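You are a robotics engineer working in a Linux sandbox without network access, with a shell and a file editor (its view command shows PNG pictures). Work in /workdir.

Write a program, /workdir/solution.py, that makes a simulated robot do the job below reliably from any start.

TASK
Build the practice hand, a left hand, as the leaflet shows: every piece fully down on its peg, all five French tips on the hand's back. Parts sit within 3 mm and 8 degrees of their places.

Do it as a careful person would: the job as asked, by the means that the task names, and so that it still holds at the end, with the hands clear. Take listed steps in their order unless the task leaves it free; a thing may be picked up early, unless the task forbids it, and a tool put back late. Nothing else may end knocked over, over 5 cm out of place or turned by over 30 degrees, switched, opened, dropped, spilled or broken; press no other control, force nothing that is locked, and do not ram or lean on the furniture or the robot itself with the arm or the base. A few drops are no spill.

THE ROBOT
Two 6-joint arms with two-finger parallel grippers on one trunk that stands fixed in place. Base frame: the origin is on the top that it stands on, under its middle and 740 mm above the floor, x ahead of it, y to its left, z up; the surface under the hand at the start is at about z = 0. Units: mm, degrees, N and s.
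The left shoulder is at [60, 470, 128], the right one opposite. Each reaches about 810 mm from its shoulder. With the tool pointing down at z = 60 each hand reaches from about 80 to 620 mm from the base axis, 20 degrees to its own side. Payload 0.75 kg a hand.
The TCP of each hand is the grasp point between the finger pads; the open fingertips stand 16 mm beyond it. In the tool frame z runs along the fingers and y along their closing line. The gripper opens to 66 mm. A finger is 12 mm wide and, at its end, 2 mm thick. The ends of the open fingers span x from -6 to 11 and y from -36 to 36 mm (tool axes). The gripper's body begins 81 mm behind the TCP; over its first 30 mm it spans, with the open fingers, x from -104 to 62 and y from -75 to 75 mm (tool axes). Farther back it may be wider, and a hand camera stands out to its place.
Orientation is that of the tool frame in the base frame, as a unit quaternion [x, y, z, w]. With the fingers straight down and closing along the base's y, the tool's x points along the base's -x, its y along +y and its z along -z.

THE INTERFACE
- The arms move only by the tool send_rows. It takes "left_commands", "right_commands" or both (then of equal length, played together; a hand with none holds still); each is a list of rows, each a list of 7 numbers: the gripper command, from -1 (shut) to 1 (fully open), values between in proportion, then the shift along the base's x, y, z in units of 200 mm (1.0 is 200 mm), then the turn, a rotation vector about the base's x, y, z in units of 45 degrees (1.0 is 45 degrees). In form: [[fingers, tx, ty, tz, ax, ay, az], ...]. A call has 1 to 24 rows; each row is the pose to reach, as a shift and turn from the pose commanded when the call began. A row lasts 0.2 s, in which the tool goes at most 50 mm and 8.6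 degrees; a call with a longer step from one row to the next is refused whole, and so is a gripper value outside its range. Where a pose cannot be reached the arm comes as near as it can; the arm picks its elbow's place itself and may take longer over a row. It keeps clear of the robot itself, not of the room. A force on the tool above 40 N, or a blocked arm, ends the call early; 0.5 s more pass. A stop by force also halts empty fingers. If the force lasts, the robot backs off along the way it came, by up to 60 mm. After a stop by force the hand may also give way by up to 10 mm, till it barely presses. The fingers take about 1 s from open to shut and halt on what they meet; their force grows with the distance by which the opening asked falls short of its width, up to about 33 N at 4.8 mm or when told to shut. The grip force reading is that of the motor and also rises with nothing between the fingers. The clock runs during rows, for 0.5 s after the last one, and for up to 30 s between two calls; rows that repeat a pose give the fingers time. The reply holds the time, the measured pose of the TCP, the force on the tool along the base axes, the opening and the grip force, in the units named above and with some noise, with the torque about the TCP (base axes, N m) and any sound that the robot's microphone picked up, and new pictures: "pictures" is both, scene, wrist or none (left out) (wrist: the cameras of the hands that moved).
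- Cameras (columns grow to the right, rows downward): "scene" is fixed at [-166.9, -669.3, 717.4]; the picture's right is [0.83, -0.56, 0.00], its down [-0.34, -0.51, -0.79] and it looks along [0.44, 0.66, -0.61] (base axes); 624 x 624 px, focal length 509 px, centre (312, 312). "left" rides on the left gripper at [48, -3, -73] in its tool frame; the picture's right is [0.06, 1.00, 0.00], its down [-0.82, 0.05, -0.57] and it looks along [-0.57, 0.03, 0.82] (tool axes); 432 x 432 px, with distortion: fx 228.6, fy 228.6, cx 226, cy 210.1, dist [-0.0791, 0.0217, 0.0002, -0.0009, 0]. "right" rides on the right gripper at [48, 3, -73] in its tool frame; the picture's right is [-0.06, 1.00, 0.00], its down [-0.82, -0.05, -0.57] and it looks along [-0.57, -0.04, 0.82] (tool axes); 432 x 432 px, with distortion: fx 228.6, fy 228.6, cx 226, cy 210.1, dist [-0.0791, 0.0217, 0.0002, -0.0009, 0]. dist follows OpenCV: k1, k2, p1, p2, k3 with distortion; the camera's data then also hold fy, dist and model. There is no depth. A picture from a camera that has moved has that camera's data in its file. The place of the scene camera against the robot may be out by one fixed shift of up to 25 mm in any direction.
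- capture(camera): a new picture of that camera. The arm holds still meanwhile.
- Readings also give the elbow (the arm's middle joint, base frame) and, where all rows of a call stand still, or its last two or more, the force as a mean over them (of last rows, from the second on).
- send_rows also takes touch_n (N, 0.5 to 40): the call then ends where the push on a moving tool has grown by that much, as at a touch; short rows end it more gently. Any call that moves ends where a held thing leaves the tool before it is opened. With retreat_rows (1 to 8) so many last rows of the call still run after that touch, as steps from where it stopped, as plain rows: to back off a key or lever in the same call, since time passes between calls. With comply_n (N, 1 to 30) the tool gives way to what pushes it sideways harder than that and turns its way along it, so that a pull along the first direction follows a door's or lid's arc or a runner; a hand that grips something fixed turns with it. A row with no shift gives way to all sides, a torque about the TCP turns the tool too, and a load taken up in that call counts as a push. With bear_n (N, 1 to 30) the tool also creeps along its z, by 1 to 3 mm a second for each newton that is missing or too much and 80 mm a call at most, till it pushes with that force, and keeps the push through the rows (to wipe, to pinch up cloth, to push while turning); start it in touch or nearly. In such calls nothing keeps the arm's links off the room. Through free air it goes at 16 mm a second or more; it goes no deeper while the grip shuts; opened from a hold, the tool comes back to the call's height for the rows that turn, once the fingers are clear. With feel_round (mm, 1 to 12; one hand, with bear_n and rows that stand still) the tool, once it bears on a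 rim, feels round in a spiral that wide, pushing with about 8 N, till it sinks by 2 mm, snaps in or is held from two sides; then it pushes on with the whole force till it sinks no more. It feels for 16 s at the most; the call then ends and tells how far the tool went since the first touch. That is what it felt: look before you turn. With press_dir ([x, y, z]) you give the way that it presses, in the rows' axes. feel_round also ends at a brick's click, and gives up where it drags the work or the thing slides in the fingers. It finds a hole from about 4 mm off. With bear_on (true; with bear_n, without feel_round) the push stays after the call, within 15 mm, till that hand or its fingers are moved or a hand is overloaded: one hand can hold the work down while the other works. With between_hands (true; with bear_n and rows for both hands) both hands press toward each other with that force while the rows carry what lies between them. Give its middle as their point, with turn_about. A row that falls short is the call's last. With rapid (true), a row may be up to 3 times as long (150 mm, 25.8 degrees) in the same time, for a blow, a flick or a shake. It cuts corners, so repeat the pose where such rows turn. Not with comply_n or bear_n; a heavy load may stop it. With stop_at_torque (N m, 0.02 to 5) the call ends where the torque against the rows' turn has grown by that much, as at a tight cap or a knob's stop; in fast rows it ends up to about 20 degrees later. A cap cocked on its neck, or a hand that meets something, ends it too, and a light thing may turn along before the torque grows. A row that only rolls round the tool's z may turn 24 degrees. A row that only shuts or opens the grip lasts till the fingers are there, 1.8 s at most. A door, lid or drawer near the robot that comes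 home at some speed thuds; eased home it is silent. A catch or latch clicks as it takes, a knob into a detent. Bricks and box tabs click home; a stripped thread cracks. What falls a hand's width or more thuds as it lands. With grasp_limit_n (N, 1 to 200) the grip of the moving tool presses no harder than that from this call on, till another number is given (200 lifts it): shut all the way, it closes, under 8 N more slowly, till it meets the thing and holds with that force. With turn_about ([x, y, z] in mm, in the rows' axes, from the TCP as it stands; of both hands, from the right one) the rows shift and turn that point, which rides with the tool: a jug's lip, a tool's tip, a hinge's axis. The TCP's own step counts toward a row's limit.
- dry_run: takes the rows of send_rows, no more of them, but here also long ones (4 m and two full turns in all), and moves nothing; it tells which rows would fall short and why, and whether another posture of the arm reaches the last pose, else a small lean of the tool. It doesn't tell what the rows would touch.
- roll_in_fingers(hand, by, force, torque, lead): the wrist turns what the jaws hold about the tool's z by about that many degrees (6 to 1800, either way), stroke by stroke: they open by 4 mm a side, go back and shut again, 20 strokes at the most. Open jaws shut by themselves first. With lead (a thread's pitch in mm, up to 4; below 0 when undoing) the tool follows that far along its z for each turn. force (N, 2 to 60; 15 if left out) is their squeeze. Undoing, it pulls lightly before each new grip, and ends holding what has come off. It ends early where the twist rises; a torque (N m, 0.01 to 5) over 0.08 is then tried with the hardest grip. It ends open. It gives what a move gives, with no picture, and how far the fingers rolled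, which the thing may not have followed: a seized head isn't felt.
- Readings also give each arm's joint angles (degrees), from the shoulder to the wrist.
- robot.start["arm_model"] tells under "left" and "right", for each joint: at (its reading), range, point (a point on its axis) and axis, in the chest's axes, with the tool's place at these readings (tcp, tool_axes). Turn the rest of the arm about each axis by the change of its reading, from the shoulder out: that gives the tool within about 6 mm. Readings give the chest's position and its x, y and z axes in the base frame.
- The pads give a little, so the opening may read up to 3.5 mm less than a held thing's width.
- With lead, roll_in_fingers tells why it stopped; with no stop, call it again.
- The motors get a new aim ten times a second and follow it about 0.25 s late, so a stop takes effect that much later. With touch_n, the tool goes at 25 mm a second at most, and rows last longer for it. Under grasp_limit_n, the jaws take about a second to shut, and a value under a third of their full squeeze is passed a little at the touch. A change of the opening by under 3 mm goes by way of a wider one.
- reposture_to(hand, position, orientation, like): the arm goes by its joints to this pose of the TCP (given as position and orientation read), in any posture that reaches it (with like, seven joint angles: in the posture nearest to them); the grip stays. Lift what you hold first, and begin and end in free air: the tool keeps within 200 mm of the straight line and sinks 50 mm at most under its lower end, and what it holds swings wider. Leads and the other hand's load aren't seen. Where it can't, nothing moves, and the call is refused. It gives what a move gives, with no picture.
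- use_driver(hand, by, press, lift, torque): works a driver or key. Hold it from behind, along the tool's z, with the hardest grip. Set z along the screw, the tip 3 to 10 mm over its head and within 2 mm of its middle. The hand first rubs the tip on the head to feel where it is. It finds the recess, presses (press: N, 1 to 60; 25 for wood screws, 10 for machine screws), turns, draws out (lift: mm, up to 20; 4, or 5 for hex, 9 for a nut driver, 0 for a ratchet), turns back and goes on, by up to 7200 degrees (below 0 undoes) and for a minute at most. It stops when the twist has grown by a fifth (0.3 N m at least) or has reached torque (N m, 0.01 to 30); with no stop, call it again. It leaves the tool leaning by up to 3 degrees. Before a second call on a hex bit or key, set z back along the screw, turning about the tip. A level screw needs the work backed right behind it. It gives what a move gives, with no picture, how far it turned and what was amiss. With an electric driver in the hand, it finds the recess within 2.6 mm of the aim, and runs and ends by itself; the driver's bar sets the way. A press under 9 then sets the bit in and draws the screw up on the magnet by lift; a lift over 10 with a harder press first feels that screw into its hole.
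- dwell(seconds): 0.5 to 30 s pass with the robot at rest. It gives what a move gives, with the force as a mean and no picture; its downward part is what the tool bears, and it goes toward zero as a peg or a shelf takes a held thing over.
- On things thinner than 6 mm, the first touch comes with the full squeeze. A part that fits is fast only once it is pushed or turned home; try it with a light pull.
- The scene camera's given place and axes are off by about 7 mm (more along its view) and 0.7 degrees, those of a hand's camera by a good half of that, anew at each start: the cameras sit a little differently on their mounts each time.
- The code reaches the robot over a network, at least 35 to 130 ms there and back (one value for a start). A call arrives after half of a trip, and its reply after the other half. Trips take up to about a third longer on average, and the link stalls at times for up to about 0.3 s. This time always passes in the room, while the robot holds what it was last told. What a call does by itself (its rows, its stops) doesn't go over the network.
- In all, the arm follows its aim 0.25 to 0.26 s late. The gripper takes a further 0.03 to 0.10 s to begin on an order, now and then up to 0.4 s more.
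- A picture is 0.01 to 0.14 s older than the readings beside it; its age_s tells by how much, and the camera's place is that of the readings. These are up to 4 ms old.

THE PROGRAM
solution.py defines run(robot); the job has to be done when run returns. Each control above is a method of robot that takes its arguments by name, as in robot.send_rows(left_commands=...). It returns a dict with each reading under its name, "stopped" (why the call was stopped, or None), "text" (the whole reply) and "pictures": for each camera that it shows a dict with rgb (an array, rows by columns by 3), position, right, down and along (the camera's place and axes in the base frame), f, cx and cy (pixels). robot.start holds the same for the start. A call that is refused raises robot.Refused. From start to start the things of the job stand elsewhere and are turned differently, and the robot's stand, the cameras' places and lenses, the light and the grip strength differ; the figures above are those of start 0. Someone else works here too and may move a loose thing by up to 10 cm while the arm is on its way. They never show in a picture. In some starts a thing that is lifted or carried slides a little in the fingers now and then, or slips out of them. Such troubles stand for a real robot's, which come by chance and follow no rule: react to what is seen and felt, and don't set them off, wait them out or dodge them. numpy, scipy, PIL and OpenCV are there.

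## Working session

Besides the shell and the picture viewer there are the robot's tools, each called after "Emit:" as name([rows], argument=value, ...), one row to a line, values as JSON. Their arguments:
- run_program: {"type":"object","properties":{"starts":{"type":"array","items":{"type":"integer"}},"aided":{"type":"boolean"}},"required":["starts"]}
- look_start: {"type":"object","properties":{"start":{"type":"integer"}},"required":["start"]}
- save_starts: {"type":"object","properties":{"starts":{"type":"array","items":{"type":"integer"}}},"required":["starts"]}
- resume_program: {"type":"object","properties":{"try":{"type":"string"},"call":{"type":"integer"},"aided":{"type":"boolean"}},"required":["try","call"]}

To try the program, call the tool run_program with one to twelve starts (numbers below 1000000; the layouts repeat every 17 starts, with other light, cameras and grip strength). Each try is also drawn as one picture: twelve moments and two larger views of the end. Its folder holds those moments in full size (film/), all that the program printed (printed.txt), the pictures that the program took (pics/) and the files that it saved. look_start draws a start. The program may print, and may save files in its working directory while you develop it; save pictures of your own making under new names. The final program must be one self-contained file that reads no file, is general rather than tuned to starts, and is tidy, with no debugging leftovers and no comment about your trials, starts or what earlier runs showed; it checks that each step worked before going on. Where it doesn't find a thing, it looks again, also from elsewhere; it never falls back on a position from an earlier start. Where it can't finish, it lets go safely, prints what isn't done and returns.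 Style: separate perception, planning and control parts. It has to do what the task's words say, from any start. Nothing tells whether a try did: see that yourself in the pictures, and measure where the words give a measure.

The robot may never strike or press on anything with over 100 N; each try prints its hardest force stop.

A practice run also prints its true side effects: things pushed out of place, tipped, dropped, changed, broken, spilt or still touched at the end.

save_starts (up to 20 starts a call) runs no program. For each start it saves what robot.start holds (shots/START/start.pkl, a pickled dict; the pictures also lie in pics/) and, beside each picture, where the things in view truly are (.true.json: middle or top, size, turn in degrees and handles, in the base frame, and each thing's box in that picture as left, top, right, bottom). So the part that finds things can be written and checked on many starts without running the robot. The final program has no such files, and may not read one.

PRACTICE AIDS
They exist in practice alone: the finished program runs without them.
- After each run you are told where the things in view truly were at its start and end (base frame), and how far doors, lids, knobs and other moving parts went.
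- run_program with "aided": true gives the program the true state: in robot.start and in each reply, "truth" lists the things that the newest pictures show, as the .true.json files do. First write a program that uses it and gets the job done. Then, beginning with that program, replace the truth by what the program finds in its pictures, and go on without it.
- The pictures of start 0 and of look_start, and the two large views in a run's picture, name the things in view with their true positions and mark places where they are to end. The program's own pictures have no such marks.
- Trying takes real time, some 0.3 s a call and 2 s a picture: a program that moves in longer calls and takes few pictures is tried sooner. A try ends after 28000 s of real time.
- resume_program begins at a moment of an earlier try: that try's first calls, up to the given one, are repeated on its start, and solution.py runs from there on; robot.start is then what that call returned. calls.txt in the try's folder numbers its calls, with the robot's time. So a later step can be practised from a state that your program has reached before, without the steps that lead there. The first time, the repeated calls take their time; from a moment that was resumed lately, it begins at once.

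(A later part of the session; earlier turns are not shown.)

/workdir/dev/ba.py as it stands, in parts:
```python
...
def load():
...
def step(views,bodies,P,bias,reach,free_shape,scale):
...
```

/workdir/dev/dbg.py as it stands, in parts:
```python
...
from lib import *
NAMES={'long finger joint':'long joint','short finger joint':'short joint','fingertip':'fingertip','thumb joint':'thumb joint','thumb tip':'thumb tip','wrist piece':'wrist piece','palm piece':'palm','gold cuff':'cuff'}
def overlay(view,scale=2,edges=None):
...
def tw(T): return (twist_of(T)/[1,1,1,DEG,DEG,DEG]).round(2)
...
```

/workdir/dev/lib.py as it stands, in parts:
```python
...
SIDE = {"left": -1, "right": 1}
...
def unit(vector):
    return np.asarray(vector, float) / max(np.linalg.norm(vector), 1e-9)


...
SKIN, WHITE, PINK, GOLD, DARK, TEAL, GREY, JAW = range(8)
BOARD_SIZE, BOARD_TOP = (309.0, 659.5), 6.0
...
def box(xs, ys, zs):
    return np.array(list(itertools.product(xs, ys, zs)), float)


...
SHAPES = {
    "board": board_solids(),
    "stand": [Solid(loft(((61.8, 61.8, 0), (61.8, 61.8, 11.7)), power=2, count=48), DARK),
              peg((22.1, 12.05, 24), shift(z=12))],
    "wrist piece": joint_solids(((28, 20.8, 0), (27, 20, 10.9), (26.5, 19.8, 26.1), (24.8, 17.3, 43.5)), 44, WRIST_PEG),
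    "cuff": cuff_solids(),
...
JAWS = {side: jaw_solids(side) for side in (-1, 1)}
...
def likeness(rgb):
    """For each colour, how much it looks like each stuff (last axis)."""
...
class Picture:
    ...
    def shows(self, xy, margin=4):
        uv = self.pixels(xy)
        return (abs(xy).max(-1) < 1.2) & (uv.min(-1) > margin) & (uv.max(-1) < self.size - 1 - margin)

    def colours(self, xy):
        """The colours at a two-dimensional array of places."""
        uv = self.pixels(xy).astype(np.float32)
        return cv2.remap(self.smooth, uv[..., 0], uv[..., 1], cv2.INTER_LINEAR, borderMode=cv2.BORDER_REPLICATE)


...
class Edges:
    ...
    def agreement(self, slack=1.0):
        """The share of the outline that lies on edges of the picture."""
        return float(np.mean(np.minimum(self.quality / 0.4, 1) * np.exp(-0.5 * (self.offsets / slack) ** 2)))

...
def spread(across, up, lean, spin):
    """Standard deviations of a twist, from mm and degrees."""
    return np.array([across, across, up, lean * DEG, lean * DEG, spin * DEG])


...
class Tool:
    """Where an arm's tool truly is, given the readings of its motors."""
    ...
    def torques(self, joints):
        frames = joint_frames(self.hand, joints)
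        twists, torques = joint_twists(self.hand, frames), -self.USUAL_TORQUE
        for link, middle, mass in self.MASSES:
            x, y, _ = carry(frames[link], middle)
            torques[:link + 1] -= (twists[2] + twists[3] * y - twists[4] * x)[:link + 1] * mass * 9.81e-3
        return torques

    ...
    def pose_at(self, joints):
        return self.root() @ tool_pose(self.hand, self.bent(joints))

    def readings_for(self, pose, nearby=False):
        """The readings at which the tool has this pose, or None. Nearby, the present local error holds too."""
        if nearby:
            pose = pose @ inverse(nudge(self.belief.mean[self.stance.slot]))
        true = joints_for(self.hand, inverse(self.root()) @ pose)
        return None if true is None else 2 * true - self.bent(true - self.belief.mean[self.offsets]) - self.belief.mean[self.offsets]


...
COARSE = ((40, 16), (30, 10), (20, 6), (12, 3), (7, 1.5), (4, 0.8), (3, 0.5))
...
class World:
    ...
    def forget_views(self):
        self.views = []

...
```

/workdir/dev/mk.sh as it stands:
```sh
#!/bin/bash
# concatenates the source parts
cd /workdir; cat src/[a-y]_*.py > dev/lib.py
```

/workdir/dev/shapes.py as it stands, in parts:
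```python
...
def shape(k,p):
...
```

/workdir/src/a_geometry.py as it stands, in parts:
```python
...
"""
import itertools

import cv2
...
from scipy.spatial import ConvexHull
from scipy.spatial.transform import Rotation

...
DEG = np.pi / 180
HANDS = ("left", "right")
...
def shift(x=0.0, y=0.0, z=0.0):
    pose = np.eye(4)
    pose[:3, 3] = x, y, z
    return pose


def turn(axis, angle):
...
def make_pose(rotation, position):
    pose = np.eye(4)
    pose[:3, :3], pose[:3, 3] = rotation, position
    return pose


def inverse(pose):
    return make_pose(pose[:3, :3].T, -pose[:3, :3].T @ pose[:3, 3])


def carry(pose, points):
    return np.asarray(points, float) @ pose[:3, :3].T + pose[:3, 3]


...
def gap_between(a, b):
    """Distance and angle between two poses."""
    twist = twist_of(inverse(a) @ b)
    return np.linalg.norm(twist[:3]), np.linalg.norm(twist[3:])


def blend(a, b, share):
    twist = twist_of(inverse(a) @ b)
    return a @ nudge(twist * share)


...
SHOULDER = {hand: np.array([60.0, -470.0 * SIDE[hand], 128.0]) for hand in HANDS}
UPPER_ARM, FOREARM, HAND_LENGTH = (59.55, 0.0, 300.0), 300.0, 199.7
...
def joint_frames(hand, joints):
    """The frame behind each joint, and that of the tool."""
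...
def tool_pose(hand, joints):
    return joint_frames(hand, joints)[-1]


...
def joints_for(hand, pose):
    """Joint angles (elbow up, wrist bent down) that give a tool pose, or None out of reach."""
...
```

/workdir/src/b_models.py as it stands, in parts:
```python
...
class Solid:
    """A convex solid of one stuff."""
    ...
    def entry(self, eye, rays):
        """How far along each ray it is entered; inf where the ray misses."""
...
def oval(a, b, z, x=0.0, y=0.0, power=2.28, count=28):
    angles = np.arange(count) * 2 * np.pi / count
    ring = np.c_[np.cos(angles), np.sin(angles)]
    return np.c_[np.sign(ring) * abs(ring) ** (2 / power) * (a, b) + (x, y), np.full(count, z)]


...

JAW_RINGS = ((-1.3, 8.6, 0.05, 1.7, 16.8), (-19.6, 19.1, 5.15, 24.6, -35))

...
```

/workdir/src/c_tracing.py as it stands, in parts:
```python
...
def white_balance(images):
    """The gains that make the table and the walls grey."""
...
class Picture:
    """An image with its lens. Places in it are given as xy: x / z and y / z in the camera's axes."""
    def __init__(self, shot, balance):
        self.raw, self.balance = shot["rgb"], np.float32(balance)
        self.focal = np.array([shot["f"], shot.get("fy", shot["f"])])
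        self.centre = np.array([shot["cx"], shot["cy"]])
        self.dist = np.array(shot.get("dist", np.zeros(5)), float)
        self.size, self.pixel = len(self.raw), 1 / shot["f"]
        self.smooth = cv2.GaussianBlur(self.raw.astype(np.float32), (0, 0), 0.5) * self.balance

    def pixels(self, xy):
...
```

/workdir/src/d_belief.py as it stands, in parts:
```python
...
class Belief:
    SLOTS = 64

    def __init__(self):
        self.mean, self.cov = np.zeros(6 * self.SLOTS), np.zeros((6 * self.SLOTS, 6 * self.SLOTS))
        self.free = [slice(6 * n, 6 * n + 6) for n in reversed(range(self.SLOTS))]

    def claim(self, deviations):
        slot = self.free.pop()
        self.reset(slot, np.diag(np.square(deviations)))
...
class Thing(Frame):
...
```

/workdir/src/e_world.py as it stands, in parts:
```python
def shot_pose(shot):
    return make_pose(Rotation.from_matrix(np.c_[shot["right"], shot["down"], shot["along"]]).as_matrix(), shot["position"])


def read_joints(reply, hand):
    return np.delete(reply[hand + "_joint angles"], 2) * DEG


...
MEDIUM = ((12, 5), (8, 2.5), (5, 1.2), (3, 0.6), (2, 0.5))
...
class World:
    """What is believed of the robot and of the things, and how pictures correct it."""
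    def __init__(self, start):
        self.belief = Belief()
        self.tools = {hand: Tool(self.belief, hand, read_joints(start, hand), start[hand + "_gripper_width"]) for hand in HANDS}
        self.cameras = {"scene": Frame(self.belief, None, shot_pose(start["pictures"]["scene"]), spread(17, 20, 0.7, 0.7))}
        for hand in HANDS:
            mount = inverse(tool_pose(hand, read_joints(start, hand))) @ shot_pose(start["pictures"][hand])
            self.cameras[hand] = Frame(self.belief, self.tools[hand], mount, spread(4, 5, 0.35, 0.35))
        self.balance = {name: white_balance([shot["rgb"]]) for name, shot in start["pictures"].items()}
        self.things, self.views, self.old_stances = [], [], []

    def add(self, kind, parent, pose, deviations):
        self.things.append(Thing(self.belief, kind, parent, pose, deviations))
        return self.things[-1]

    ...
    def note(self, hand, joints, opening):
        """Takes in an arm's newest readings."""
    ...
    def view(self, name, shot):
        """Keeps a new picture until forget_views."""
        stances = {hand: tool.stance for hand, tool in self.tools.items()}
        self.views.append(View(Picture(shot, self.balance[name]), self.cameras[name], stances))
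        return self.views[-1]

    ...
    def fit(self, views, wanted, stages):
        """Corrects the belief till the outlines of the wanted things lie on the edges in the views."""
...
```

View /tmp/a.png

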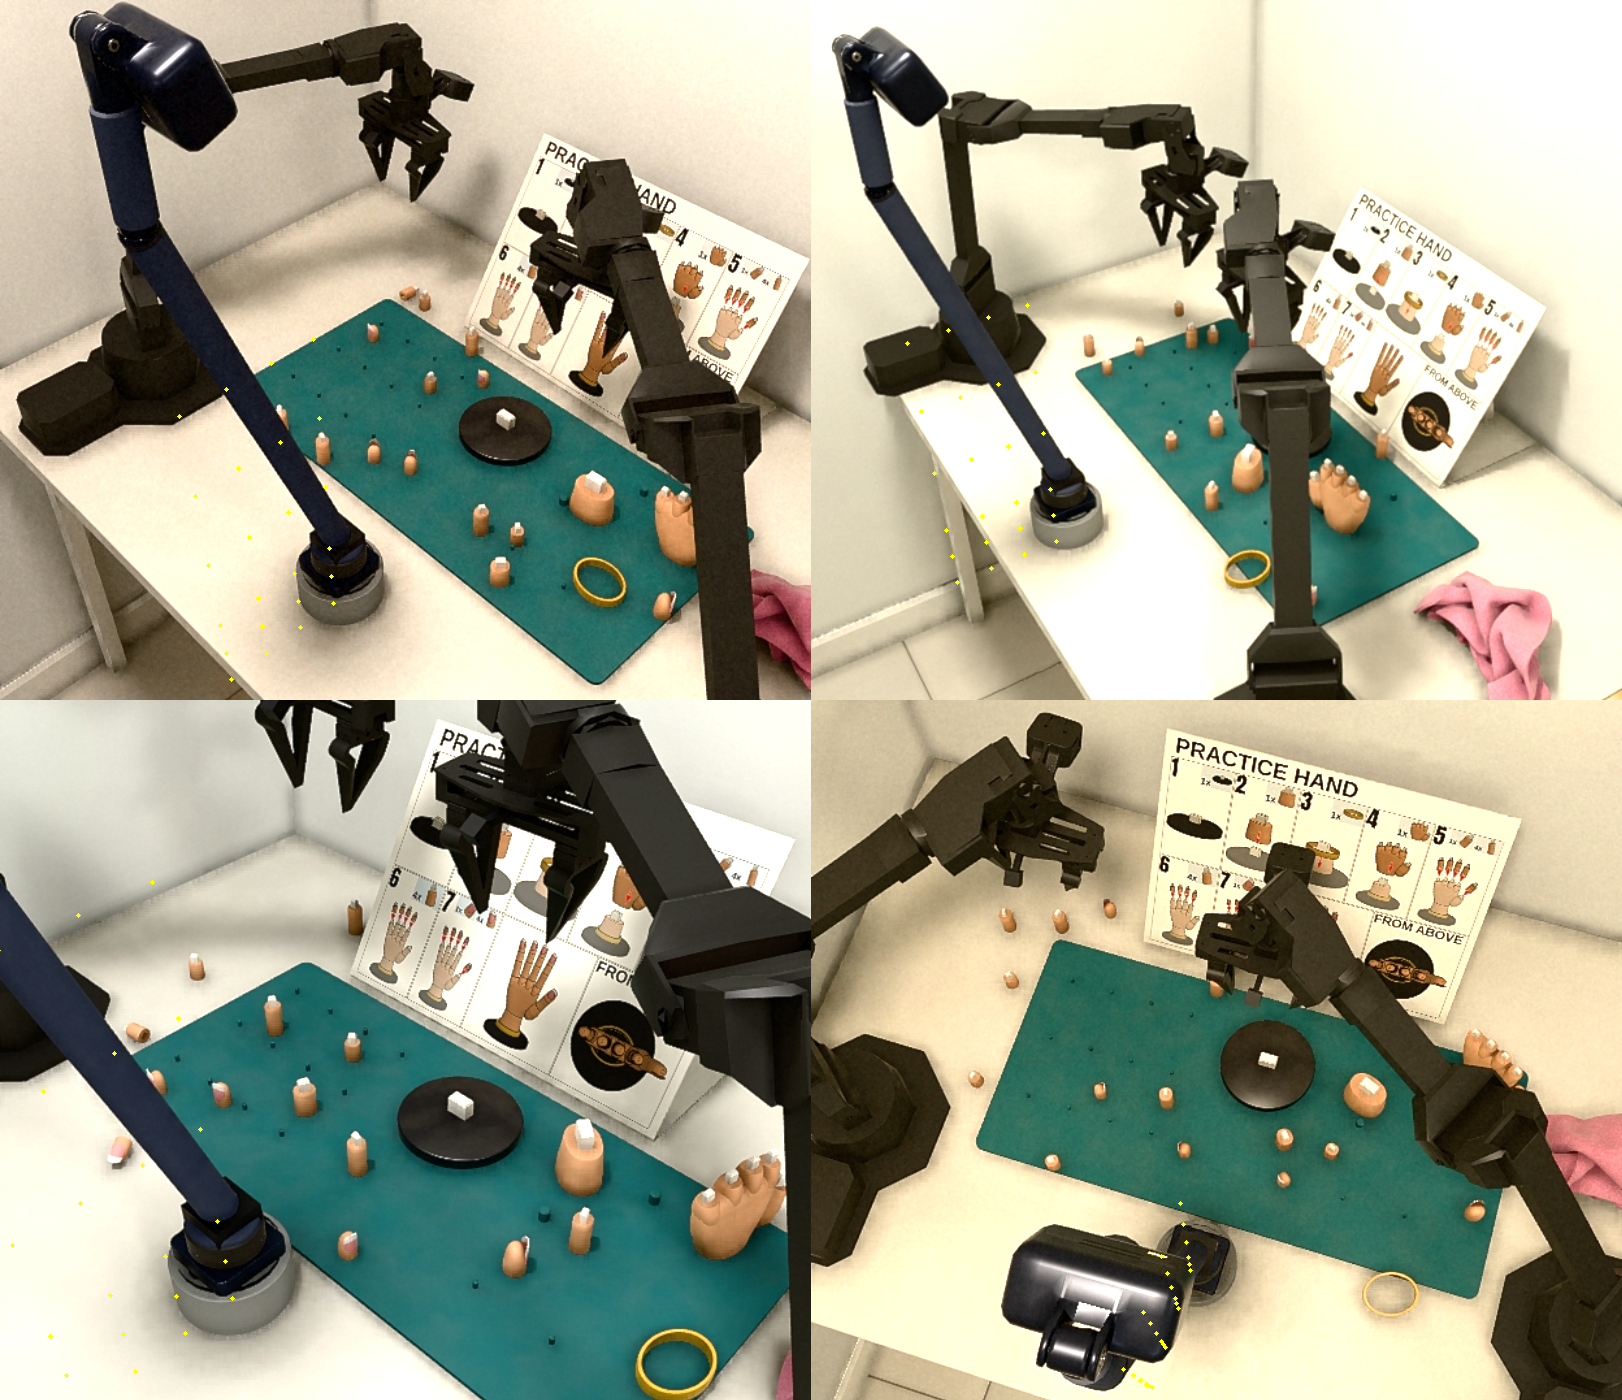

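```bash
cd /workdir; cat > src/g_space.py <<'E'
# ================================================================================= planning: space

JOINT_RANGE = np.array([(-170, 170), (-100, 66), (12, 173), (-170, 170), (14, 122), (-170, 170)]) * DEG
GRIPPER_BODY = [Solid(box((-42, 62), (-77, 77), (-125, -80))),
                Solid(np.vstack([box((-106, 0), (-28, 28), (-135, -88)), box((-60, 0), (-28, 28), (-80,))])),
                Solid(box((-45, 45), (-42, 42), (-235, -110)))]


def facing(yaw, tilt):
    """Fingers down, then swung by the tilt toward the yaw's direction; the camera is on the low side."""
    return turn(2, yaw) @ turn(1, np.pi - tilt)


def in_range(joints):
    return joints is not None and bool(np.all((JOINT_RANGE[:, 0] < joints) & (joints < JOINT_RANGE[:, 1])))


def rod(start, end, radius):
    """Balls (x, y, z, radius) along a line."""
    count = int(np.linalg.norm(np.subtract(end, start)) / (0.5 * radius)) + 2
    return np.c_[np.linspace(start, end, count), np.full(count, radius)]


def thinned(points, spacing):
    return points[np.unique(np.round(points / spacing), axis=0, return_index=True)[1]]


def skin_points(solids, spacing):
    """Points all over the solids."""
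    points = []
    for solid in solids:
        for a, b, c in solid.points[ConvexHull(solid.points).simplices]:
            count = int(max(np.linalg.norm(a - b), np.linalg.norm(a - c), np.linalg.norm(b - c)) / spacing) + 1
            points += [(a * i + b * j + c * (count - i - j)) / count for i in range(count + 1) for j in range(count + 1 - i)]
    return thinned(np.array(points), spacing)


CLOUDS = {kind: skin_points(solids, {"stand": 14, "palm": 7, "wrist piece": 8}.get(kind, 5))
          for kind, solids in SHAPES.items() if kind != "board"}
HULLS = {kind: Solid(thinned(cloud, 7)) for kind, cloud in CLOUDS.items()}


class Shell:
    """Convex solids at poses, joined for quick distances."""

    def __init__(self, placed):
        planes = [solid.planes @ inverse(pose) for solid, pose in placed]
        self.planes, self.starts = np.float32(np.vstack(planes)), np.cumsum([0] + [len(group) for group in planes[:-1]])
        self.points = np.vstack([carry(pose, solid.points) for solid, pose in placed])
        self.middle = (self.points.min(0) + self.points.max(0)) / 2
        self.radius = np.linalg.norm(self.points - self.middle, axis=1).max()

    def distance(self, pose, balls, cap=60.0):
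        local = (balls[:, :3] - pose[:3, 3]) @ pose[:3, :3]
        near = np.linalg.norm(local - self.middle, axis=1) - balls[:, 3] < self.radius + cap
        if not near.any():
            return cap
        heights = self.planes[:, :3] @ np.float32(local[near].T) + self.planes[:, 3:]
        return min(float((np.maximum.reduceat(heights, self.starts).min(0) - balls[near, 3]).min()), cap)


BODY_SHELL = Shell([(solid, np.eye(4)) for solid in GRIPPER_BODY])
BODY_CLOUD = skin_points(GRIPPER_BODY, 25)


@functools.lru_cache(64)
def jaw_shell(opening):
    return Shell([(solid, shift(y=side * opening / 2)) for side, solids in JAWS.items() for solid in solids])


def arm_balls(hand, joints):
    frames = joint_frames(hand, joints)
    shoulder, elbow, wrist = (frames[n][:3, 3] for n in (1, 2, 4))
    crook = carry(frames[1], (0, 0, UPPER_ARM[2]))
    return np.vstack([rod(shoulder, crook, 38), rod(crook, elbow, 50), rod(elbow, wrist, 42)])


def fixture_balls(board):
    """The mast, the arms' feet and the leaflet, which leans behind the board."""
    ring = oval(1, 1, 0, power=2, count=16)
    balls = [np.c_[ring * 30 + (0, 0, z), np.full(16, 14)] for z in (8, 24, 40)]
    balls += [rod((0, 0, 50), (-5, 0, 100), 36), rod((-5, 0, 100), (-170, 0, 470), 28)]
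    for hand in HANDS:
        foot = SHOULDER[hand] * (1, 1, 0)
        balls += [np.c_[ring * 100 + foot, np.full(16, 20)], rod(foot + (0, 0, 20), foot + (0, 0, 110), 80),
                  rod(foot + (-60, 0, 20), foot + (-170, 0, 20), 65)]
    sheet = [(200 + 150 * share, y, 260 * share) for share in np.linspace(0, 1, 17) for y in np.linspace(-212, 212, 23)]
    return np.vstack(balls + [np.c_[carry(board, sheet), np.full(len(sheet), 10)]])


class Space:
    """The room as one arm meets it at present."""
    BODY_MARGIN, ARM_MARGIN = 5.0, 8.0

    def __init__(self, world, hand, without=()):
        self.hand, self.tool, self.board = hand, world.tools[hand], world.board.pose
        balls = [fixture_balls(self.board), world.clutter]
        for thing in world.things:
            if thing.kind != "board" and thing not in without and thing.parent is not self.tool:
                cloud = CLOUDS[thing.kind]
                balls.append(np.c_[carry(thing.pose, cloud), np.full(len(cloud), 0.5)])
        for other in world.tools.values():
            if other is not self.tool:
                grip = carry(other.pose, np.vstack([BODY_CLOUD, jaw_shell(round(other.stance.opening)).points]))
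                balls += [np.c_[grip, np.full(len(grip), 25)], arm_balls(other.hand, other.stance.joints) + (0, 0, 0, 15)]
        self.balls = np.vstack(balls)
        far = np.linalg.norm(self.balls[:, :2] - SHOULDER[hand][:2], axis=1) > 260
        self.tall = thinned(self.balls[far & (self.balls[:, 2] > 50)], 18)

    def floor(self, points):
        inside = abs(carry(inverse(self.board), points)[..., :2]) < np.array(BOARD_SIZE) / 2 + 4
        return BOARD_TOP * inside.all(-1)

    def shell_room(self, shell, pose):
        points = carry(pose, shell.points)
        return min(shell.distance(pose, self.balls), (points[:, 2] - self.floor(points)).min(),
                   640 - points[:, 0].max(), 590 - points[:, 1].max())

    def room(self, joints, opening, load=None):
        """How far the arm, its gripper and the shell that it holds stay from everything."""
        if not in_range(joints):
            return -100.0
        pose, arm = self.tool.pose_at(joints), arm_balls(self.hand, joints)
        gaps = [self.shell_room(jaw_shell(round(opening)), pose), self.shell_room(BODY_SHELL, pose) - self.BODY_MARGIN,
                (cdist(arm[:, :3], self.tall[:, :3]) - arm[:, 3:] - self.tall[:, 3]).min() - self.ARM_MARGIN]
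        return min(gaps + ([self.shell_room(load, pose)] if load else []))

    def sweep(self, start, end, step=14.0):
        """Joint angles along the straight line in joint space."""
        count = int(np.ceil(abs(end - start) @ (500, 450, 400, 170, 200, 110) / step * 0.6)) + 1
        return np.linspace(start, end, count + 1)[1:]

    def line(self, start, end, step=8.0):
        """Joint angles along a straight line of the tool, or None."""
        far, angle = gap_between(start, end)
        count = int(max(far / step, angle / (3 * DEG))) + 1
        path = [self.tool.readings_for(blend(start, end, n / count)) for n in range(1, count + 1)]
        return path if all(map(in_range, path)) else None

    def route(self, start, end, opening, load=None, margin=14.0):
        """A free path as a list of joint angles, or None. Near its ends it may be as tight as they are."""
        ends = [(self.tool.pose_at(joints), self.room(joints, opening, load)) for joints in (start, end)]

        @functools.lru_cache(None)
        def free(a, b):
            path = self.sweep(np.array(a), np.array(b))
            for joints in itertools.chain(path[4::8], path):
                pose = self.tool.pose_at(joints)
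                need = min([margin] + [room - 1.5 + 0.15 * np.linalg.norm(pose[:3, 3] - at[:3, 3]) for at, room in ends])
                if self.room(joints, opening, load) < need:
                    return False
            return True

        def raised(pose, rise):
            return self.tool.readings_for(shift(z=rise) @ pose)

        def backed(pose, rise):
            return self.tool.readings_for(shift(z=rise) @ pose @ shift(z=-40))

        def options():
            yield []
            for rise in (40, 90, 160):
                yield [raised(self.tool.pose_at((start + end) / 2), rise)]
            lifts = [(lift, rise) for rise in (30, 70, 130) for lift in (raised, backed)]
            outs, ins = ([lift(pose, rise) for lift, rise in lifts] for pose, _ in ends)
            yield from ([via] for via in outs + ins)
            yield from ([a, b] for a, b in itertools.product(outs, ins))
            dice = np.random.default_rng(0)
            for _ in range(150):
                via = (start + end) / 2 + dice.normal(size=6) * np.array([20, 15, 15, 15, 15, 40]) * DEG - np.array([0, 15, 0, 0, 0, 0]) * DEG
                yield [outs[dice.integers(6)], via, ins[dice.integers(6)]]

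        for vias in options():
            if all(map(in_range, vias)):
                stops = [tuple(joints) for joints in (start, *vias, end)]
                if all(free(a, b) for a, b in zip(stops, stops[1:])):
                    return [np.array(stop) for stop in stops[1:]]
        return None


E
cat > src/k_control.py <<'E'
# ========================================================================================= control

OPEN = 66.0


class Trouble(Exception):
    """A step did not work out."""


def read_pose(reply, hand):
    return make_pose(Rotation.from_quat(reply[hand + "_orientation"]).as_matrix(), reply[hand + "_position"])


class Arm:
    """Turns paths of joint readings into rows, allowing for the joints' sag and friction."""
    FRICTION = np.array([0.28, 0.53, 0.45, 0.2, 0.17, 0.33]) * DEG
    SAG = np.array([0, 0.135, 0.2, 0.65, 0.45, 0]) * DEG

    def __init__(self, robot, world, hand):
        self.robot, self.world, self.hand, self.tool = robot, world, hand, world.tools[hand]
        self.lead, self.asked, self.reply = np.zeros(6), OPEN, robot.start
        self.aim = self.resting(self.joints)

    @property
    def joints(self):
        return self.tool.stance.joints

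    @property
    def opening(self):
        return self.tool.stance.opening

    def resting(self, joints):
        """The aim at which the joints rest without friction."""
        return joints - self.SAG * (self.tool.torques(joints) + Tool.USUAL_TORQUE)

    def split(self, path, pace):
        """Cuts a path into steps that fit into rows."""
        steps, last = [], self.joints
        for joints in path:
            count = 1
            while True:
                pieces = np.linspace(last, joints, count + 1)
                poses = [tool_pose(self.hand, piece) for piece in pieces]
                gaps = np.array([gap_between(a, b) for a, b in zip(poses, poses[1:])])
                excess = (gaps / (pace, 6.3 * DEG)).max()
                if excess <= 1:
                    break
                count = max(count + 1, int(count * excess))
            steps, last = steps + list(pieces[1:]), joints
        return steps

    def play(self, steps, **options):
        """One call, with a row for each step."""
        start, last, before, rows = tool_pose(self.hand, self.aim), self.joints, self.joints, []
        for joints in steps:
            self.lead = np.clip(self.lead + (joints - last) / (0.04 * DEG), -1, 1)
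            self.aim, last = self.resting(joints) + self.FRICTION * self.lead, joints
            pose = tool_pose(self.hand, self.aim)
            swing = Rotation.from_matrix(pose[:3, :3] @ start[:3, :3].T).as_rotvec() / (45 * DEG)
            rows.append([2 * self.asked / OPEN - 1, *(pose[:3, 3] - start[:3, 3]) / 200, *swing])
        reply = self.send(rows, **options)
        excess = self.aim - self.resting(self.joints)
        sliding = (self.joints - before) * self.lead > 0.15 * DEG
        expected = np.where(sliding, self.FRICTION * self.lead, np.clip(excess, -self.FRICTION, self.FRICTION))
        self.aim = self.aim - (excess - expected) * (1.0 if reply["stopped"] or abs(last - before).max() > 3 * DEG else 0.7)
        return reply

    def send(self, rows, **options):
        self.reply = self.robot.send_rows(**{self.hand + "_commands": np.array(rows, float).tolist()}, **options)
        for hand in HANDS:
            joints = joints_for(hand, read_pose(self.reply, hand))
            self.world.note(hand, read_joints(self.reply, hand) if joints is None else joints, self.reply[hand + "_gripper_width"])
        return self.reply

    def follow(self, path, pace=34.0, **options):
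        """Goes along a path and comes to rest. Returns why it was stopped, if it was."""
        steps = self.split(path, pace)
        steps.append(steps[-1])
        while steps:
            turned = np.cumsum([gap_between(tool_pose(self.hand, a), tool_pose(self.hand, b))[1] for a, b in zip([self.joints] + steps, steps)])
            count = min(24, int(np.sum(turned < 150 * DEG)))
            reply, steps = self.play(steps[:count], **options), steps[count:]
            if reply["stopped"]:
                return reply["stopped"]
        return None

    def glide(self, pose, pace=15.0, **options):
        """Moves the tool along a straight line."""
        start = self.tool.pose
        far, angle = gap_between(start, pose)
        count = int(max(far / pace, angle / (5 * DEG))) + 1
        path = [self.tool.readings_for(blend(start, pose, n / count), nearby=True) for n in range(1, count + 1)]
        if any(joints is None for joints in path):
            raise Trouble("a pose is out of reach")
        return self.follow(path, **options)

    def fingers(self, opening, **options):
        self.asked = float(np.clip(opening, 0, OPEN))
        return self.send([[2 * self.asked / OPEN - 1, 0, 0, 0, 0, 0, 0]] * 2, **options)

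    def look(self):
        shot = self.robot.capture(camera=self.hand)["pictures"][self.hand]
        joints = joints_for(self.hand, shot_pose(shot) @ inverse(self.world.cameras[self.hand].anchor))
        self.world.note(self.hand, self.joints if joints is None else joints, self.opening)
        return self.world.view(self.hand, shot)


E
python3 - <<'E'
s=open('/workdir/src/a_geometry.py').read()
s=s.replace('import itertools\n','import functools\nimport itertools\n').replace('from scipy.spatial.transform','from scipy.spatial.distance import cdist\nfrom scipy.spatial.transform')
open('/workdir/src/a_geometry.py','w').write(s)
s=open('/workdir/src/e_world.py').read()
s=s.replace('''def read_joints''','''def read_pose(reply, hand):
    return make_pose(Rotation.from_quat(reply[hand + "_orientation"]).as_matrix(), reply[hand + "_position"])


def read_joints''').replace('inverse(tool_pose(hand, read_joints(start, hand)))','inverse(read_pose(start, hand))')
s=s.replace('''        self.things, self.views, self.old_stances = [], [], []
''','''        self.things, self.views, self.old_stances = [], [], []
        self.board = self.stand = None
        self.clutter = np.zeros((0, 4))
''')
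open('/workdir/src/e_world.py','w').write(s)
s=open('/workdir/src/k_control.py').read()
a=s.index('def read_pose'); b=s.index('class Arm')
open('/workdir/src/k_control.py','w').write(s[:a]+s[b:])
E
cat > src/f_finding.py <<'E'
# ============================================================================= perception: finding


def floor_places(view, height, stride):
    """Every few pixels: where the ray meets a level plane, and what the colour is like."""
    picture, pose = view.picture, view.pose
    line = np.arange(-1.1, 1.1, stride * picture.pixel)
    xy = np.stack(np.meshgrid(line, line), -1)
    like, rays = likeness(picture.colours(xy)), np.dstack([xy, np.ones(xy.shape[:2])]) @ pose[:3, :3].T
    keep = picture.shows(xy) & (rays[..., 2] < -0.2)
    return pose[:3, 3] + rays[keep] * (height - pose[2, 3]) / rays[keep][:, 2:], like[keep]


def find_board(world, view):
    """Adds the board and the stand where the scene camera shows them."""
    places, like = floor_places(view, BOARD_TOP, 3)
    near = (abs(places[:, 0] - 300) < 450) & (abs(places[:, 1]) < 600)
    places, votes, half = places[near], (like[:, TEAL] - 0.7 * like[:, GREY])[near], np.array(BOARD_SIZE) / 2
    best = (-np.inf, None)
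    for yaw in np.arange(-12, 13, 2) * DEG:
        local = carry(turn(2, -yaw), places)
        xs, ys = np.arange(120, 440, 4.0), np.arange(-180, 200, 4.0)
        sums = (abs(local[:, 0] - xs[:, None]) < half[0]) * votes @ (abs(local[:, 1] - ys[:, None]) < half[1]).T
        i, j = np.unravel_index(sums.argmax(), sums.shape)
        best = max(best, (sums[i, j], turn(2, yaw) @ shift(xs[i], ys[j])), key=lambda entry: entry[0])
    world.board = world.add("board", None, best[1], spread(40, 0, 0, 3))
    world.stand = world.add("stand", world.board, shift(60, 0, BOARD_TOP) @ turn(2, -90 * DEG), spread(8, 0, 0, 4))
    world.fit([view], [world.board], MEDIUM)


E
dev/mk.sh; cd dev; cat > t12.py <<'E'
import time; t0=time.time()
from dbg import *
print('import',time.time()-t0)
import json
for s in range(17):
    st=pickle.load(open(f'../shots/{s}/start.pkl','rb')); W=World(st); t0=time.time()
    v=W.view('scene',st['pictures']['scene']); find_board(W,v)
    T=json.load(open(f'../shots/{s}/pics/000_scene.true.json')); T=T if isinstance(T,list) else T['things']
    t1=time.time(); S=Space(W,'right'); t2=time.time(); r=S.room(W.tools['right'].stance.joints,66); t3=time.time()
    print(s,tw(W.board.pose)[[0,1,5]],round(v.edges[W.board].agreement(),2),round(r),round(Space(W,'left').room(W.tools['left'].stance.joints,66)),np.round([t1-t0,t2-t1,t3-t2],4))
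E
OMP_NUM_THREADS=1 python3 t12.py
```

```text
import 0.7502338886260986
0 [216.17   0.01  -0.05] 0.71 55 55 [0.224  0.0019 0.0007]
1 [274.7   41.21  -0.09] 0.73 55 55 [0.2839 0.0017 0.0007]
2 [315.67  44.31   0.03] 0.73 55 55 [0.2634 0.0016 0.0006]
3 [219.92  -4.74   0.07] 0.9 55 55 [0.2984 0.0017 0.0006]
4 [331.53  -8.47  -0.48] 0.74 55 55 [0.2531 0.0018 0.0007]
5 [220.5   -9.69   0.47] 0.91 55 55 [0.3877 0.0018 0.0007]
6 [252.63 -15.16  -0.05] 0.73 24 25 [0.3156 0.0019 0.0008]
7 [223.12  -9.5    0.15] 0.72 50 55 [0.3365 0.0017 0.0007]
8 [317.97  45.68  -0.03] 0.91 55 55 [0.3158 0.0017 0.0006]
9 [268.67   2.67   0.31] 0.59 35 40 [0.2422 0.0017 0.0007]
10 [211.52 -14.16  -0.29] 0.79 55 55 [0.338  0.0017 0.0007]
11 [225.8   50.73  -0.35] 0.66 55 55 [0.2545 0.0019 0.0007]
12 [214.83  -6.63   0.54] 0.73 55 55 [0.3573 0.0018 0.0007]
13 [318.4 -23.5  -0.2] 0.9 55 55 [0.3001 0.002  0.0007]
14 [237.95  -2.61  -0.69] 0.55 55 48 [0.2978 0.0017 0.0008]
15 [221.66  47.81  -0.09] 0.66 55 55 [0.2197 0.0018 0.0006]
16 [298.93   0.26   0.58] 0.75 55 55 [0.3369 0.0018 0.0008]
```

```bash
cd /workdir; sed -i 's/SLOTS = 64/SLOTS = 96/' src/d_belief.py; cat > src/h_looks.py <<'E'
def strain(joints):
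    """A cost that prefers easy postures."""
    return abs(joints[3]) + 0.25 * abs(joints[5]) + 3 * max(0, 35 * DEG - joints[4]) + 3 * max(0, 45 * DEG - joints[2])


def viewpoints(world, space, target, distance, wish, lowest=0.0):
    """Postures in which the hand's camera sees a point clear of the jaws, the best first.

    wish gives a cost for the direction of view.
    """
    camera, sight, found = world.cameras[space.hand].local[:3, 3], unit((-0.14, 0, 1)), []
    for yaw, tilt in itertools.product(np.arange(0, 360, 20) * DEG, np.array([-20, -8, 5, 18, 30, 42]) * DEG):
        pose = facing(yaw, tilt)
        way = pose[:3, :3] @ sight
        pose[:3, 3] = target - distance * way - pose[:3, :3] @ camera
        joints = space.tool.readings_for(pose)
        if in_range(joints) and pose[2, 3] > lowest:
            effort = 0.25 * np.linalg.norm(joints - space.tool.stance.joints)
            found.append((wish(way) + 0.4 * strain(joints) + effort, joints))
    return (joints for _, joints in sorted(found, key=lambda entry: entry[0]) if space.room(joints, OPEN) > 15)


E
cat > src/m_moves.py <<'E'
class Worker:
    """One arm that finds its way round the room."""

    def __init__(self, robot, world, hand):
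        self.world, self.hand, self.tool, self.arm = world, hand, world.tools[hand], Arm(robot, world, hand)
        self.home = joints_for(hand, shift(270, -420 * SIDE[hand], 290) @ facing(0, 0))

    def load(self):
        held = [(HULLS[thing.kind], thing.local) for thing in self.world.things if thing.parent is self.tool]
        return Shell(held) if held else None

    def travel(self, joints, space=None):
        """Goes there if there is a free way."""
        space = space or Space(self.world, self.hand)
        opening = max(self.arm.opening, self.arm.asked)
        for margin in (22, 12):
            path = space.route(self.arm.joints, joints, opening, self.load(), margin)
            if path is not None:
                stopped = self.arm.follow(path)
                if stopped:
                    raise Trouble(f"the {self.hand} arm was stopped: {stopped}")
                return True
        return False

    def look_at(self, target, distance, wish, lowest=0.0):
        space = Space(self.world, self.hand)
        for joints in itertools.islice(viewpoints(self.world, space, np.array(target), distance, wish, lowest), 3):
            if self.travel(joints, space):
                return self.arm.look()
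        return None


def toward(azimuth, lean):
    """A wish for a direction of view."""
    best = np.array([np.cos(azimuth) * np.sin(lean), np.sin(azimuth) * np.sin(lean), -np.cos(lean)])
    return lambda way: 4 * np.linalg.norm(way - best)


SURVEY = (((100, 270), 90, 8), ((-150, 270), 150, 14), ((-150, 90), 130, 24), ((-130, -20), 60, 30), ((0, 110), 90, 5),
          ((60, -10), 90, 30), ((170, 120), 20, 28), ((180, 300), 20, 26), ((20, 340), -30, 18), ((-20, 200), 80, 30))


def survey(world, workers, robot):
    """Looks over the table with all cameras and fits them to the board and the stand."""
    find_board(world, world.view("scene", robot.start["pictures"]["scene"]))
    world.forget_views()
    for worker in sorted(workers.values(), key=lambda worker: -abs(worker.tool.pose[1, 3])):
        worker.travel(worker.home)
    world.view("scene", robot.capture(camera="scene")["pictures"]["scene"])
    for hand, worker in workers.items():
        side = -SIDE[hand]
        for (x, y), azimuth, lean in SURVEY:
            target = carry(world.board.pose, (x, y * side, 10))
            worker.look_at(target, 300, toward(-side * azimuth * DEG, lean * DEG), 165)
        worker.travel(worker.home)
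    for name, camera in world.cameras.items():
        own = [view.picture for view in world.views if view.camera is camera]
        world.balance[name] = white_balance([picture.raw for picture in own])
        for picture in own:
            picture.rebalance(world.balance[name])
    world.fit(world.views, [world.board, world.stand, *itertools.product(HANDS, JAWS)], COARSE)


E
python3 - <<'E'
s=open('/workdir/src/c_tracing.py').read()
s=s.replace('''        self.raw, self.balance = shot["rgb"], np.float32(balance)
''','''        self.raw = shot["rgb"]
''').replace('''        self.smooth = cv2.GaussianBlur(self.raw.astype(np.float32), (0, 0), 0.5) * self.balance
''','''        self.rebalance(balance)

    def rebalance(self, gains):
        self.smooth = cv2.GaussianBlur(self.raw.astype(np.float32), (0, 0), 0.5) * np.float32(gains)
''')
open('/workdir/src/c_tracing.py','w').write(s)
s=open('/workdir/src/k_control.py').read()
s=s.replace('OPEN = 66.0\n\n\n','\n')
open('/workdir/src/k_control.py','w').write(s)
s=open('/workdir/src/b_models.py').read()
s=s.replace('JAW_RINGS =','OPEN = 66.0\nJAW_RINGS =')
open('/workdir/src/b_models.py','w').write(s)
E
dev/mk.sh
cat >> dev/dbg.py <<'E'
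import copy, time
class Spy:
    """counts calls, so that a state can be saved for resume_program"""
    def __init__(s,robot,n=0): s.robot=robot; s.start=robot.start; s.n=n; s.Refused=robot.Refused; s.truth=robot.start.get('truth'); s.clock=robot.start.get('clock'); s.shots=[]
    def __getattr__(s,k):
        if k.startswith('__') or k=='robot': raise AttributeError(k)
        f=getattr(s.robot,k)
        def g(**a):
            s.n+=1; r=f(**a); s.truth=r.get('truth') or s.truth; s.clock=r.get('clock',s.clock); return r
        return g
    def __getstate__(s): return dict(n=s.n)
    def __setstate__(s,d): s.__dict__.update(d)
def _pic_get(s): return {k:v for k,v in s.__dict__.items() if k!='smooth'}|dict(gains=s.smooth.mean((0,1))/cv2.GaussianBlur(s.raw.astype(np.float32),(0,0),.5).mean((0,1)))
def _pic_set(s,d): s.__dict__.update(d); s.rebalance(d['gains'])
Picture.__getstate__=_pic_get; Picture.__setstate__=_pic_set
def _thing_get(s): return {k:v for k,v in s.__dict__.items() if k!='solids'}
def _thing_set(s,d): s.__dict__.update(d); s.solids=SHAPES[d['kind']]
Thing.__getstate__=_thing_get; Thing.__setstate__=_thing_set
def _arm_get(s): return {k:({a:b for a,b in v.items() if a!='pictures'} if k=='reply' else v) for k,v in s.__dict__.items()}
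Arm.__getstate__=_arm_get
def save(spy,*state): pickle.dump((spy,*state),open(f'state{spy.n}.pkl','wb')); print('saved state',spy.n)
def restore(robot,path):
    spy,*state=pickle.load(open(path,'rb')); spy.__init__(robot,spy.n); return (spy,*state)
E
cat > solution.py <<'E'
import sys; sys.path.insert(0,'/workdir/dev')
from dbg import *
def run(robot):
    robot=Spy(robot); t0=time.process_time()
    world=World(robot.start); workers={h:Worker(robot,world,h) for h in HANDS}
    survey(world,workers,robot)
    print('cpu',time.process_time()-t0,len(world.views),tw(world.board.pose),tw(world.stand.local))
    print([round(np.mean([e.agreement() for e in v.edges.values()]),2) for v in world.views])
    save(robot,world,workers)
E
```

```text
(no output)
```

Emit:
run_program(starts=[4,0,3], aided=true)

```text
start 4: the program ran to its end; ended at 75 s after 45 calls; force stops 0; side effects: none; picture: runs/007_start4/film.png
truly, at the start (base frame, mm): wrist piece middle [262.0, -62.0, 37.0], turned 35.0 degrees; gold cuff middle [163.0, -215.0, 12.0], turned -173.0 degrees; palm piece middle [326.0, -195.0, 56.0], turned 98.0 degrees; long finger joint middle [209.0, 355.0, 24.0], turned -85.0 degrees; short finger joint middle [208.0, 285.0, 22.0], turned -110.0 degrees; fingertip middle [382.0, 104.0, 22.0], turned 49.0 degrees; long finger joint middle [465.0, -119.0, 30.0], turned 41.0 degrees; short finger joint middle [403.0, 270.0, 22.0], turned 172.0 degrees; fingertip middle [279.0, 304.0, 22.0], turned 151.0 degrees; long finger joint middle [189.0, -81.0, 30.0], turned 30.0 degrees; short finger joint middle [204.0, 63.0, 22.0], turned 161.0 degrees; fingertip middle [276.0, -144.0, 22.0], turned 27.0 degrees; long finger joint middle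 [365.0, 277.0, 30.0], turned 0.0 degrees; short finger joint middle [400.0, 381.0, 16.0], turned 160.0 degrees; fingertip middle [452.0, 215.0, 22.0], turned -68.0 degrees; thumb joint middle [280.0, 57.0, 26.0], turned 74.0 degrees
truly, at the end (base frame, mm): wrist piece middle [262.0, -62.0, 37.0], turned 35.0 degrees; gold cuff middle [163.0, -215.0, 12.0], turned -173.0 degrees; palm piece middle [326.0, -195.0, 56.0], turned 98.0 degrees; long finger joint middle [209.0, 355.0, 24.0], turned -85.0 degrees; short finger joint middle [208.0, 285.0, 22.0], turned -110.0 degrees; fingertip middle [382.0, 104.0, 22.0], turned 49.0 degrees; long finger joint middle [465.0, -119.0, 30.0], turned 41.0 degrees; short finger joint middle [403.0, 270.0, 22.0], turned 172.0 degrees; fingertip middle [279.0, 304.0, 22.0], turned 151.0 degrees; short finger joint middle [204.0, 63.0, 22.0], turned 161.0 degrees; fingertip middle [276.0, -144.0, 22.0], turned 27.0 degrees; long finger joint middle [365.0, 277.0, 30.0], turned 0.0 degrees; short finger joint middle [400.0, 381.0, 16.0], turned 160.0 degrees; fingertip middle [452.0, 215.0, 22.0], turned -68.0 degrees; thumb joint middle [280.0, 57.0, 26.0], turned 74.0 degrees; thumb tip middle [202.0, -301.0, 24.0], turned 6.0 degrees
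cpu 3.064009956 21 [311.83  -9.65   0.     0.     0.     0.06] [ 60.12  -0.02   6.     0.     0.   -89.76]
[np.float64(0.78), np.float64(0.82), np.float64(0.76), np.float64(0.76), np.float64(0.78), np.float64(0.9), np.float64(0.83), np.float64(0.85), np.float64(0.92), np.float64(0.91), np.float64(0.81), np.float64(0.85), np.float64(0.77), np.float64(0.79), np.float64(0.86), np.float64(0.93), np.float64(0.9), np.float64(0.85), np.float64(0.89), np.float64(0.92), np.float64(0.84)]
saved state 45

start 0: the program crashed; ended at 9 s after 6 calls; force stops 0; side effects: none; picture: runs/007_start0/film.png
truly, at the start (base frame, mm): wrist piece middle [278.0, -154.0, 37.0], turned 104.0 degrees; gold cuff middle [110.0, -168.0, 12.0], turned 102.0 degrees; palm piece middle [438.0, -290.0, 14.0], turned -91.0 degrees; long finger joint middle [133.0, 217.0, 30.0], turned -114.0 degrees; short finger joint middle [103.0, 144.0, 22.0], turned -138.0 degrees; fingertip middle [129.0, 0.0, 22.0], turned -22.0 degrees; long finger joint middle [277.0, 123.0, 30.0], turned 0.0 degrees; short finger joint middle [77.0, 274.0, 22.0], turned -171.0 degrees; fingertip middle [136.0, -73.0, 22.0], turned -47.0 degrees; long finger joint middle [204.0, 371.0, 24.0], turned -155.0 degrees; short finger joint middle [64.0, 118.0, 22.0], turned 24.0 degrees; fingertip middle [251.0, 392.0, 16.0], turned 44.0 degrees; long finger joint middle [298.0, 344.0, 9.0], turned -1.0 degrees; short finger joint middle [36.0, 170.0, 16.0], turned -162.0 degrees; fingertip middle [188.0, -46.0, 22.0], turned 23.0 degrees; thumb joint middle [176.0, 21.0, 26.0], turned -127.0 degrees
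truly, at the end (base frame, mm): wrist piece middle [278.0, -154.0, 37.0], turned 104.0 degrees; gold cuff middle [110.0, -168.0, 12.0], turned 102.0 degrees; palm piece middle [438.0, -290.0, 14.0], turned -91.0 degrees; long finger joint middle [133.0, 217.0, 30.0], turned -114.0 degrees; short finger joint middle [103.0, 144.0, 22.0], turned -138.0 degrees; fingertip middle [129.0, 0.0, 22.0], turned -22.0 degrees; long finger joint middle [277.0, 123.0, 30.0], turned 0.0 degrees; short finger joint middle [77.0, 274.0, 22.0], turned -171.0 degrees; fingertip middle [136.0, -73.0, 22.0], turned -47.0 degrees; long finger joint middle [204.0, 371.0, 24.0], turned -155.0 degrees; short finger joint middle [64.0, 118.0, 22.0], turned 24.0 degrees; fingertip middle [251.0, 392.0, 16.0], turned 44.0 degrees; long finger joint middle [298.0, 344.0, 9.0], turned -1.0 degrees; short finger joint middle [36.0, 170.0, 16.0], turned -162.0 degrees; fingertip middle [188.0, -46.0, 22.0], turned 23.0 degrees; thumb joint middle [176.0, 21.0, 26.0], turned -127.0 degrees
Traceback (most recent call last):
  File "solution.py", line 6, in run
    survey(world,workers,robot)
    ~~~~~~^^^^^^^^^^^^^^^^^^^^^
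  File "/workdir/dev/lib.py", line 1107, in survey
    worker.look_at(target, 300, toward(-side * azimuth * DEG, lean * DEG), 165)
    ~~~~~~~~~~~~~~^^^^^^^^^^^^^^^^^^^^^^^^^^^^^^^^^^^^^^^^^^^^^^^^^^^^^^^^^^^^^
  File "/workdir/dev/lib.py", line 1081, in look_at
    if self.travel(joints, space):
       ~~~~~~~~~~~^^^^^^^^^^^^^^^
  File "/workdir/dev/lib.py", line 1074, in travel
    raise Trouble(f"the {self.hand} arm was stopped: {stopped}")
lib.Trouble: the left arm was stopped: stopped in row 7 (left hand): the arm was blocked (upper arm on something outside); the commanded pose is now the measured one

start 3: the program crashed; ended at 10 s after 6 calls; force stops 0; side effects: none; picture: runs/007_start3/film.png
truly, at the start (base frame, mm): wrist piece middle [235.0, -145.0, 37.0], turned -90.0 degrees; gold cuff middle [155.0, -314.0, 12.0], turned -177.0 degrees; palm piece middle [294.0, -247.0, 56.0], turned 57.0 degrees; long finger joint middle [115.0, 189.0, 30.0], turned -40.0 degrees; short finger joint middle [174.0, 74.0, 22.0], turned 142.0 degrees; fingertip middle [242.0, 412.0, 16.0], turned 17.0 degrees; long finger joint middle [364.0, 84.0, 30.0], turned 14.0 degrees; short finger joint middle [87.0, -72.0, 22.0], turned -75.0 degrees; fingertip middle [34.0, 181.0, 8.0], turned -95.0 degrees; long finger joint middle [194.0, 208.0, 30.0], turned -107.0 degrees; short finger joint middle [31.0, 255.0, 8.0], turned 99.0 degrees; fingertip middle [247.0, 336.0, 8.0], turned -176.0 degrees; long finger joint middle [278.0, 231.0, 30.0], turned -90.0 degrees; short finger joint middle [171.0, -225.0, 22.0], turned -137.0 degrees; fingertip middle [95.0, 14.0, 22.0], turned 36.0 degrees; thumb joint middle [197.0, 134.0, 26.0],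 turned -49.0 degrees
truly, at the end (base frame, mm): wrist piece middle [235.0, -145.0, 37.0], turned -90.0 degrees; gold cuff middle [155.0, -314.0, 12.0], turned -177.0 degrees; palm piece middle [294.0, -247.0, 56.0], turned 57.0 degrees; long finger joint middle [115.0, 189.0, 30.0], turned -40.0 degrees; short finger joint middle [174.0, 74.0, 22.0], turned 142.0 degrees; fingertip middle [242.0, 412.0, 16.0], turned 17.0 degrees; long finger joint middle [364.0, 84.0, 30.0], turned 14.0 degrees; short finger joint middle [87.0, -72.0, 22.0], turned -75.0 degrees; fingertip middle [34.0, 181.0, 8.0], turned -95.0 degrees; long finger joint middle [194.0, 208.0, 30.0], turned -107.0 degrees; short finger joint middle [31.0, 255.0, 8.0], turned 99.0 degrees; fingertip middle [247.0, 336.0, 8.0], turned -176.0 degrees; long finger joint middle [278.0, 231.0, 30.0], turned -90.0 degrees; short finger joint middle [171.0, -225.0, 22.0], turned -137.0 degrees; fingertip middle [95.0, 14.0, 22.0], turned 36.0 degrees; thumb joint middle [197.0, 134.0, 26.0], turned -49.0 degrees
Traceback (most recent call last):
  File "solution.py", line 6, in run
    survey(world,workers,robot)
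    ~~~~~~^^^^^^^^^^^^^^^^^^^^^
  File "/workdir/dev/lib.py", line 1107, in survey
    worker.look_at(target, 300, toward(-side * azimuth * DEG, lean * DEG), 165)
    ~~~~~~~~~~~~~~^^^^^^^^^^^^^^^^^^^^^^^^^^^^^^^^^^^^^^^^^^^^^^^^^^^^^^^^^^^^^
  File "/workdir/dev/lib.py", line 1081, in look_at
    if self.travel(joints, space):
       ~~~~~~~~~~~^^^^^^^^^^^^^^^
  File "/workdir/dev/lib.py", line 1074, in travel
    raise Trouble(f"the {self.hand} arm was stopped: {stopped}")
lib.Trouble: the left arm was stopped: stopped in row 8 (left hand): the arm was blocked (upper arm on something outside); the commanded pose is now the measured one
```

```bash
cd /workdir; wc -l src/*.py; ls runs/007_start0/film | tail -4; python3 - <<'E'
import cv2,glob
import numpy as np
a=[cv2.imread(sorted(glob.glob(f'/workdir/runs/007_start{s}/film/*'))[-1]) for s in (0,3)]
print([x.shape for x in a]); cv2.imwrite('/tmp/a.png',np.hstack([cv2.resize(x,None,fx=600/x.shape[0],fy=600/x.shape[0]) for x in a]))
E
```

```text
  142 src/a_geometry.py
  123 src/b_models.py
  185 src/c_tracing.py
  178 src/d_belief.py
   92 src/e_world.py
   30 src/f_finding.py
  180 src/g_space.py
   22 src/h_looks.py
  101 src/k_control.py
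   63 src/m_moves.py
 1116 total
08_9s.png
09_9s.png
10_9s.png
11_9s.png
[(400, 640, 3), (400, 640, 3)]
```

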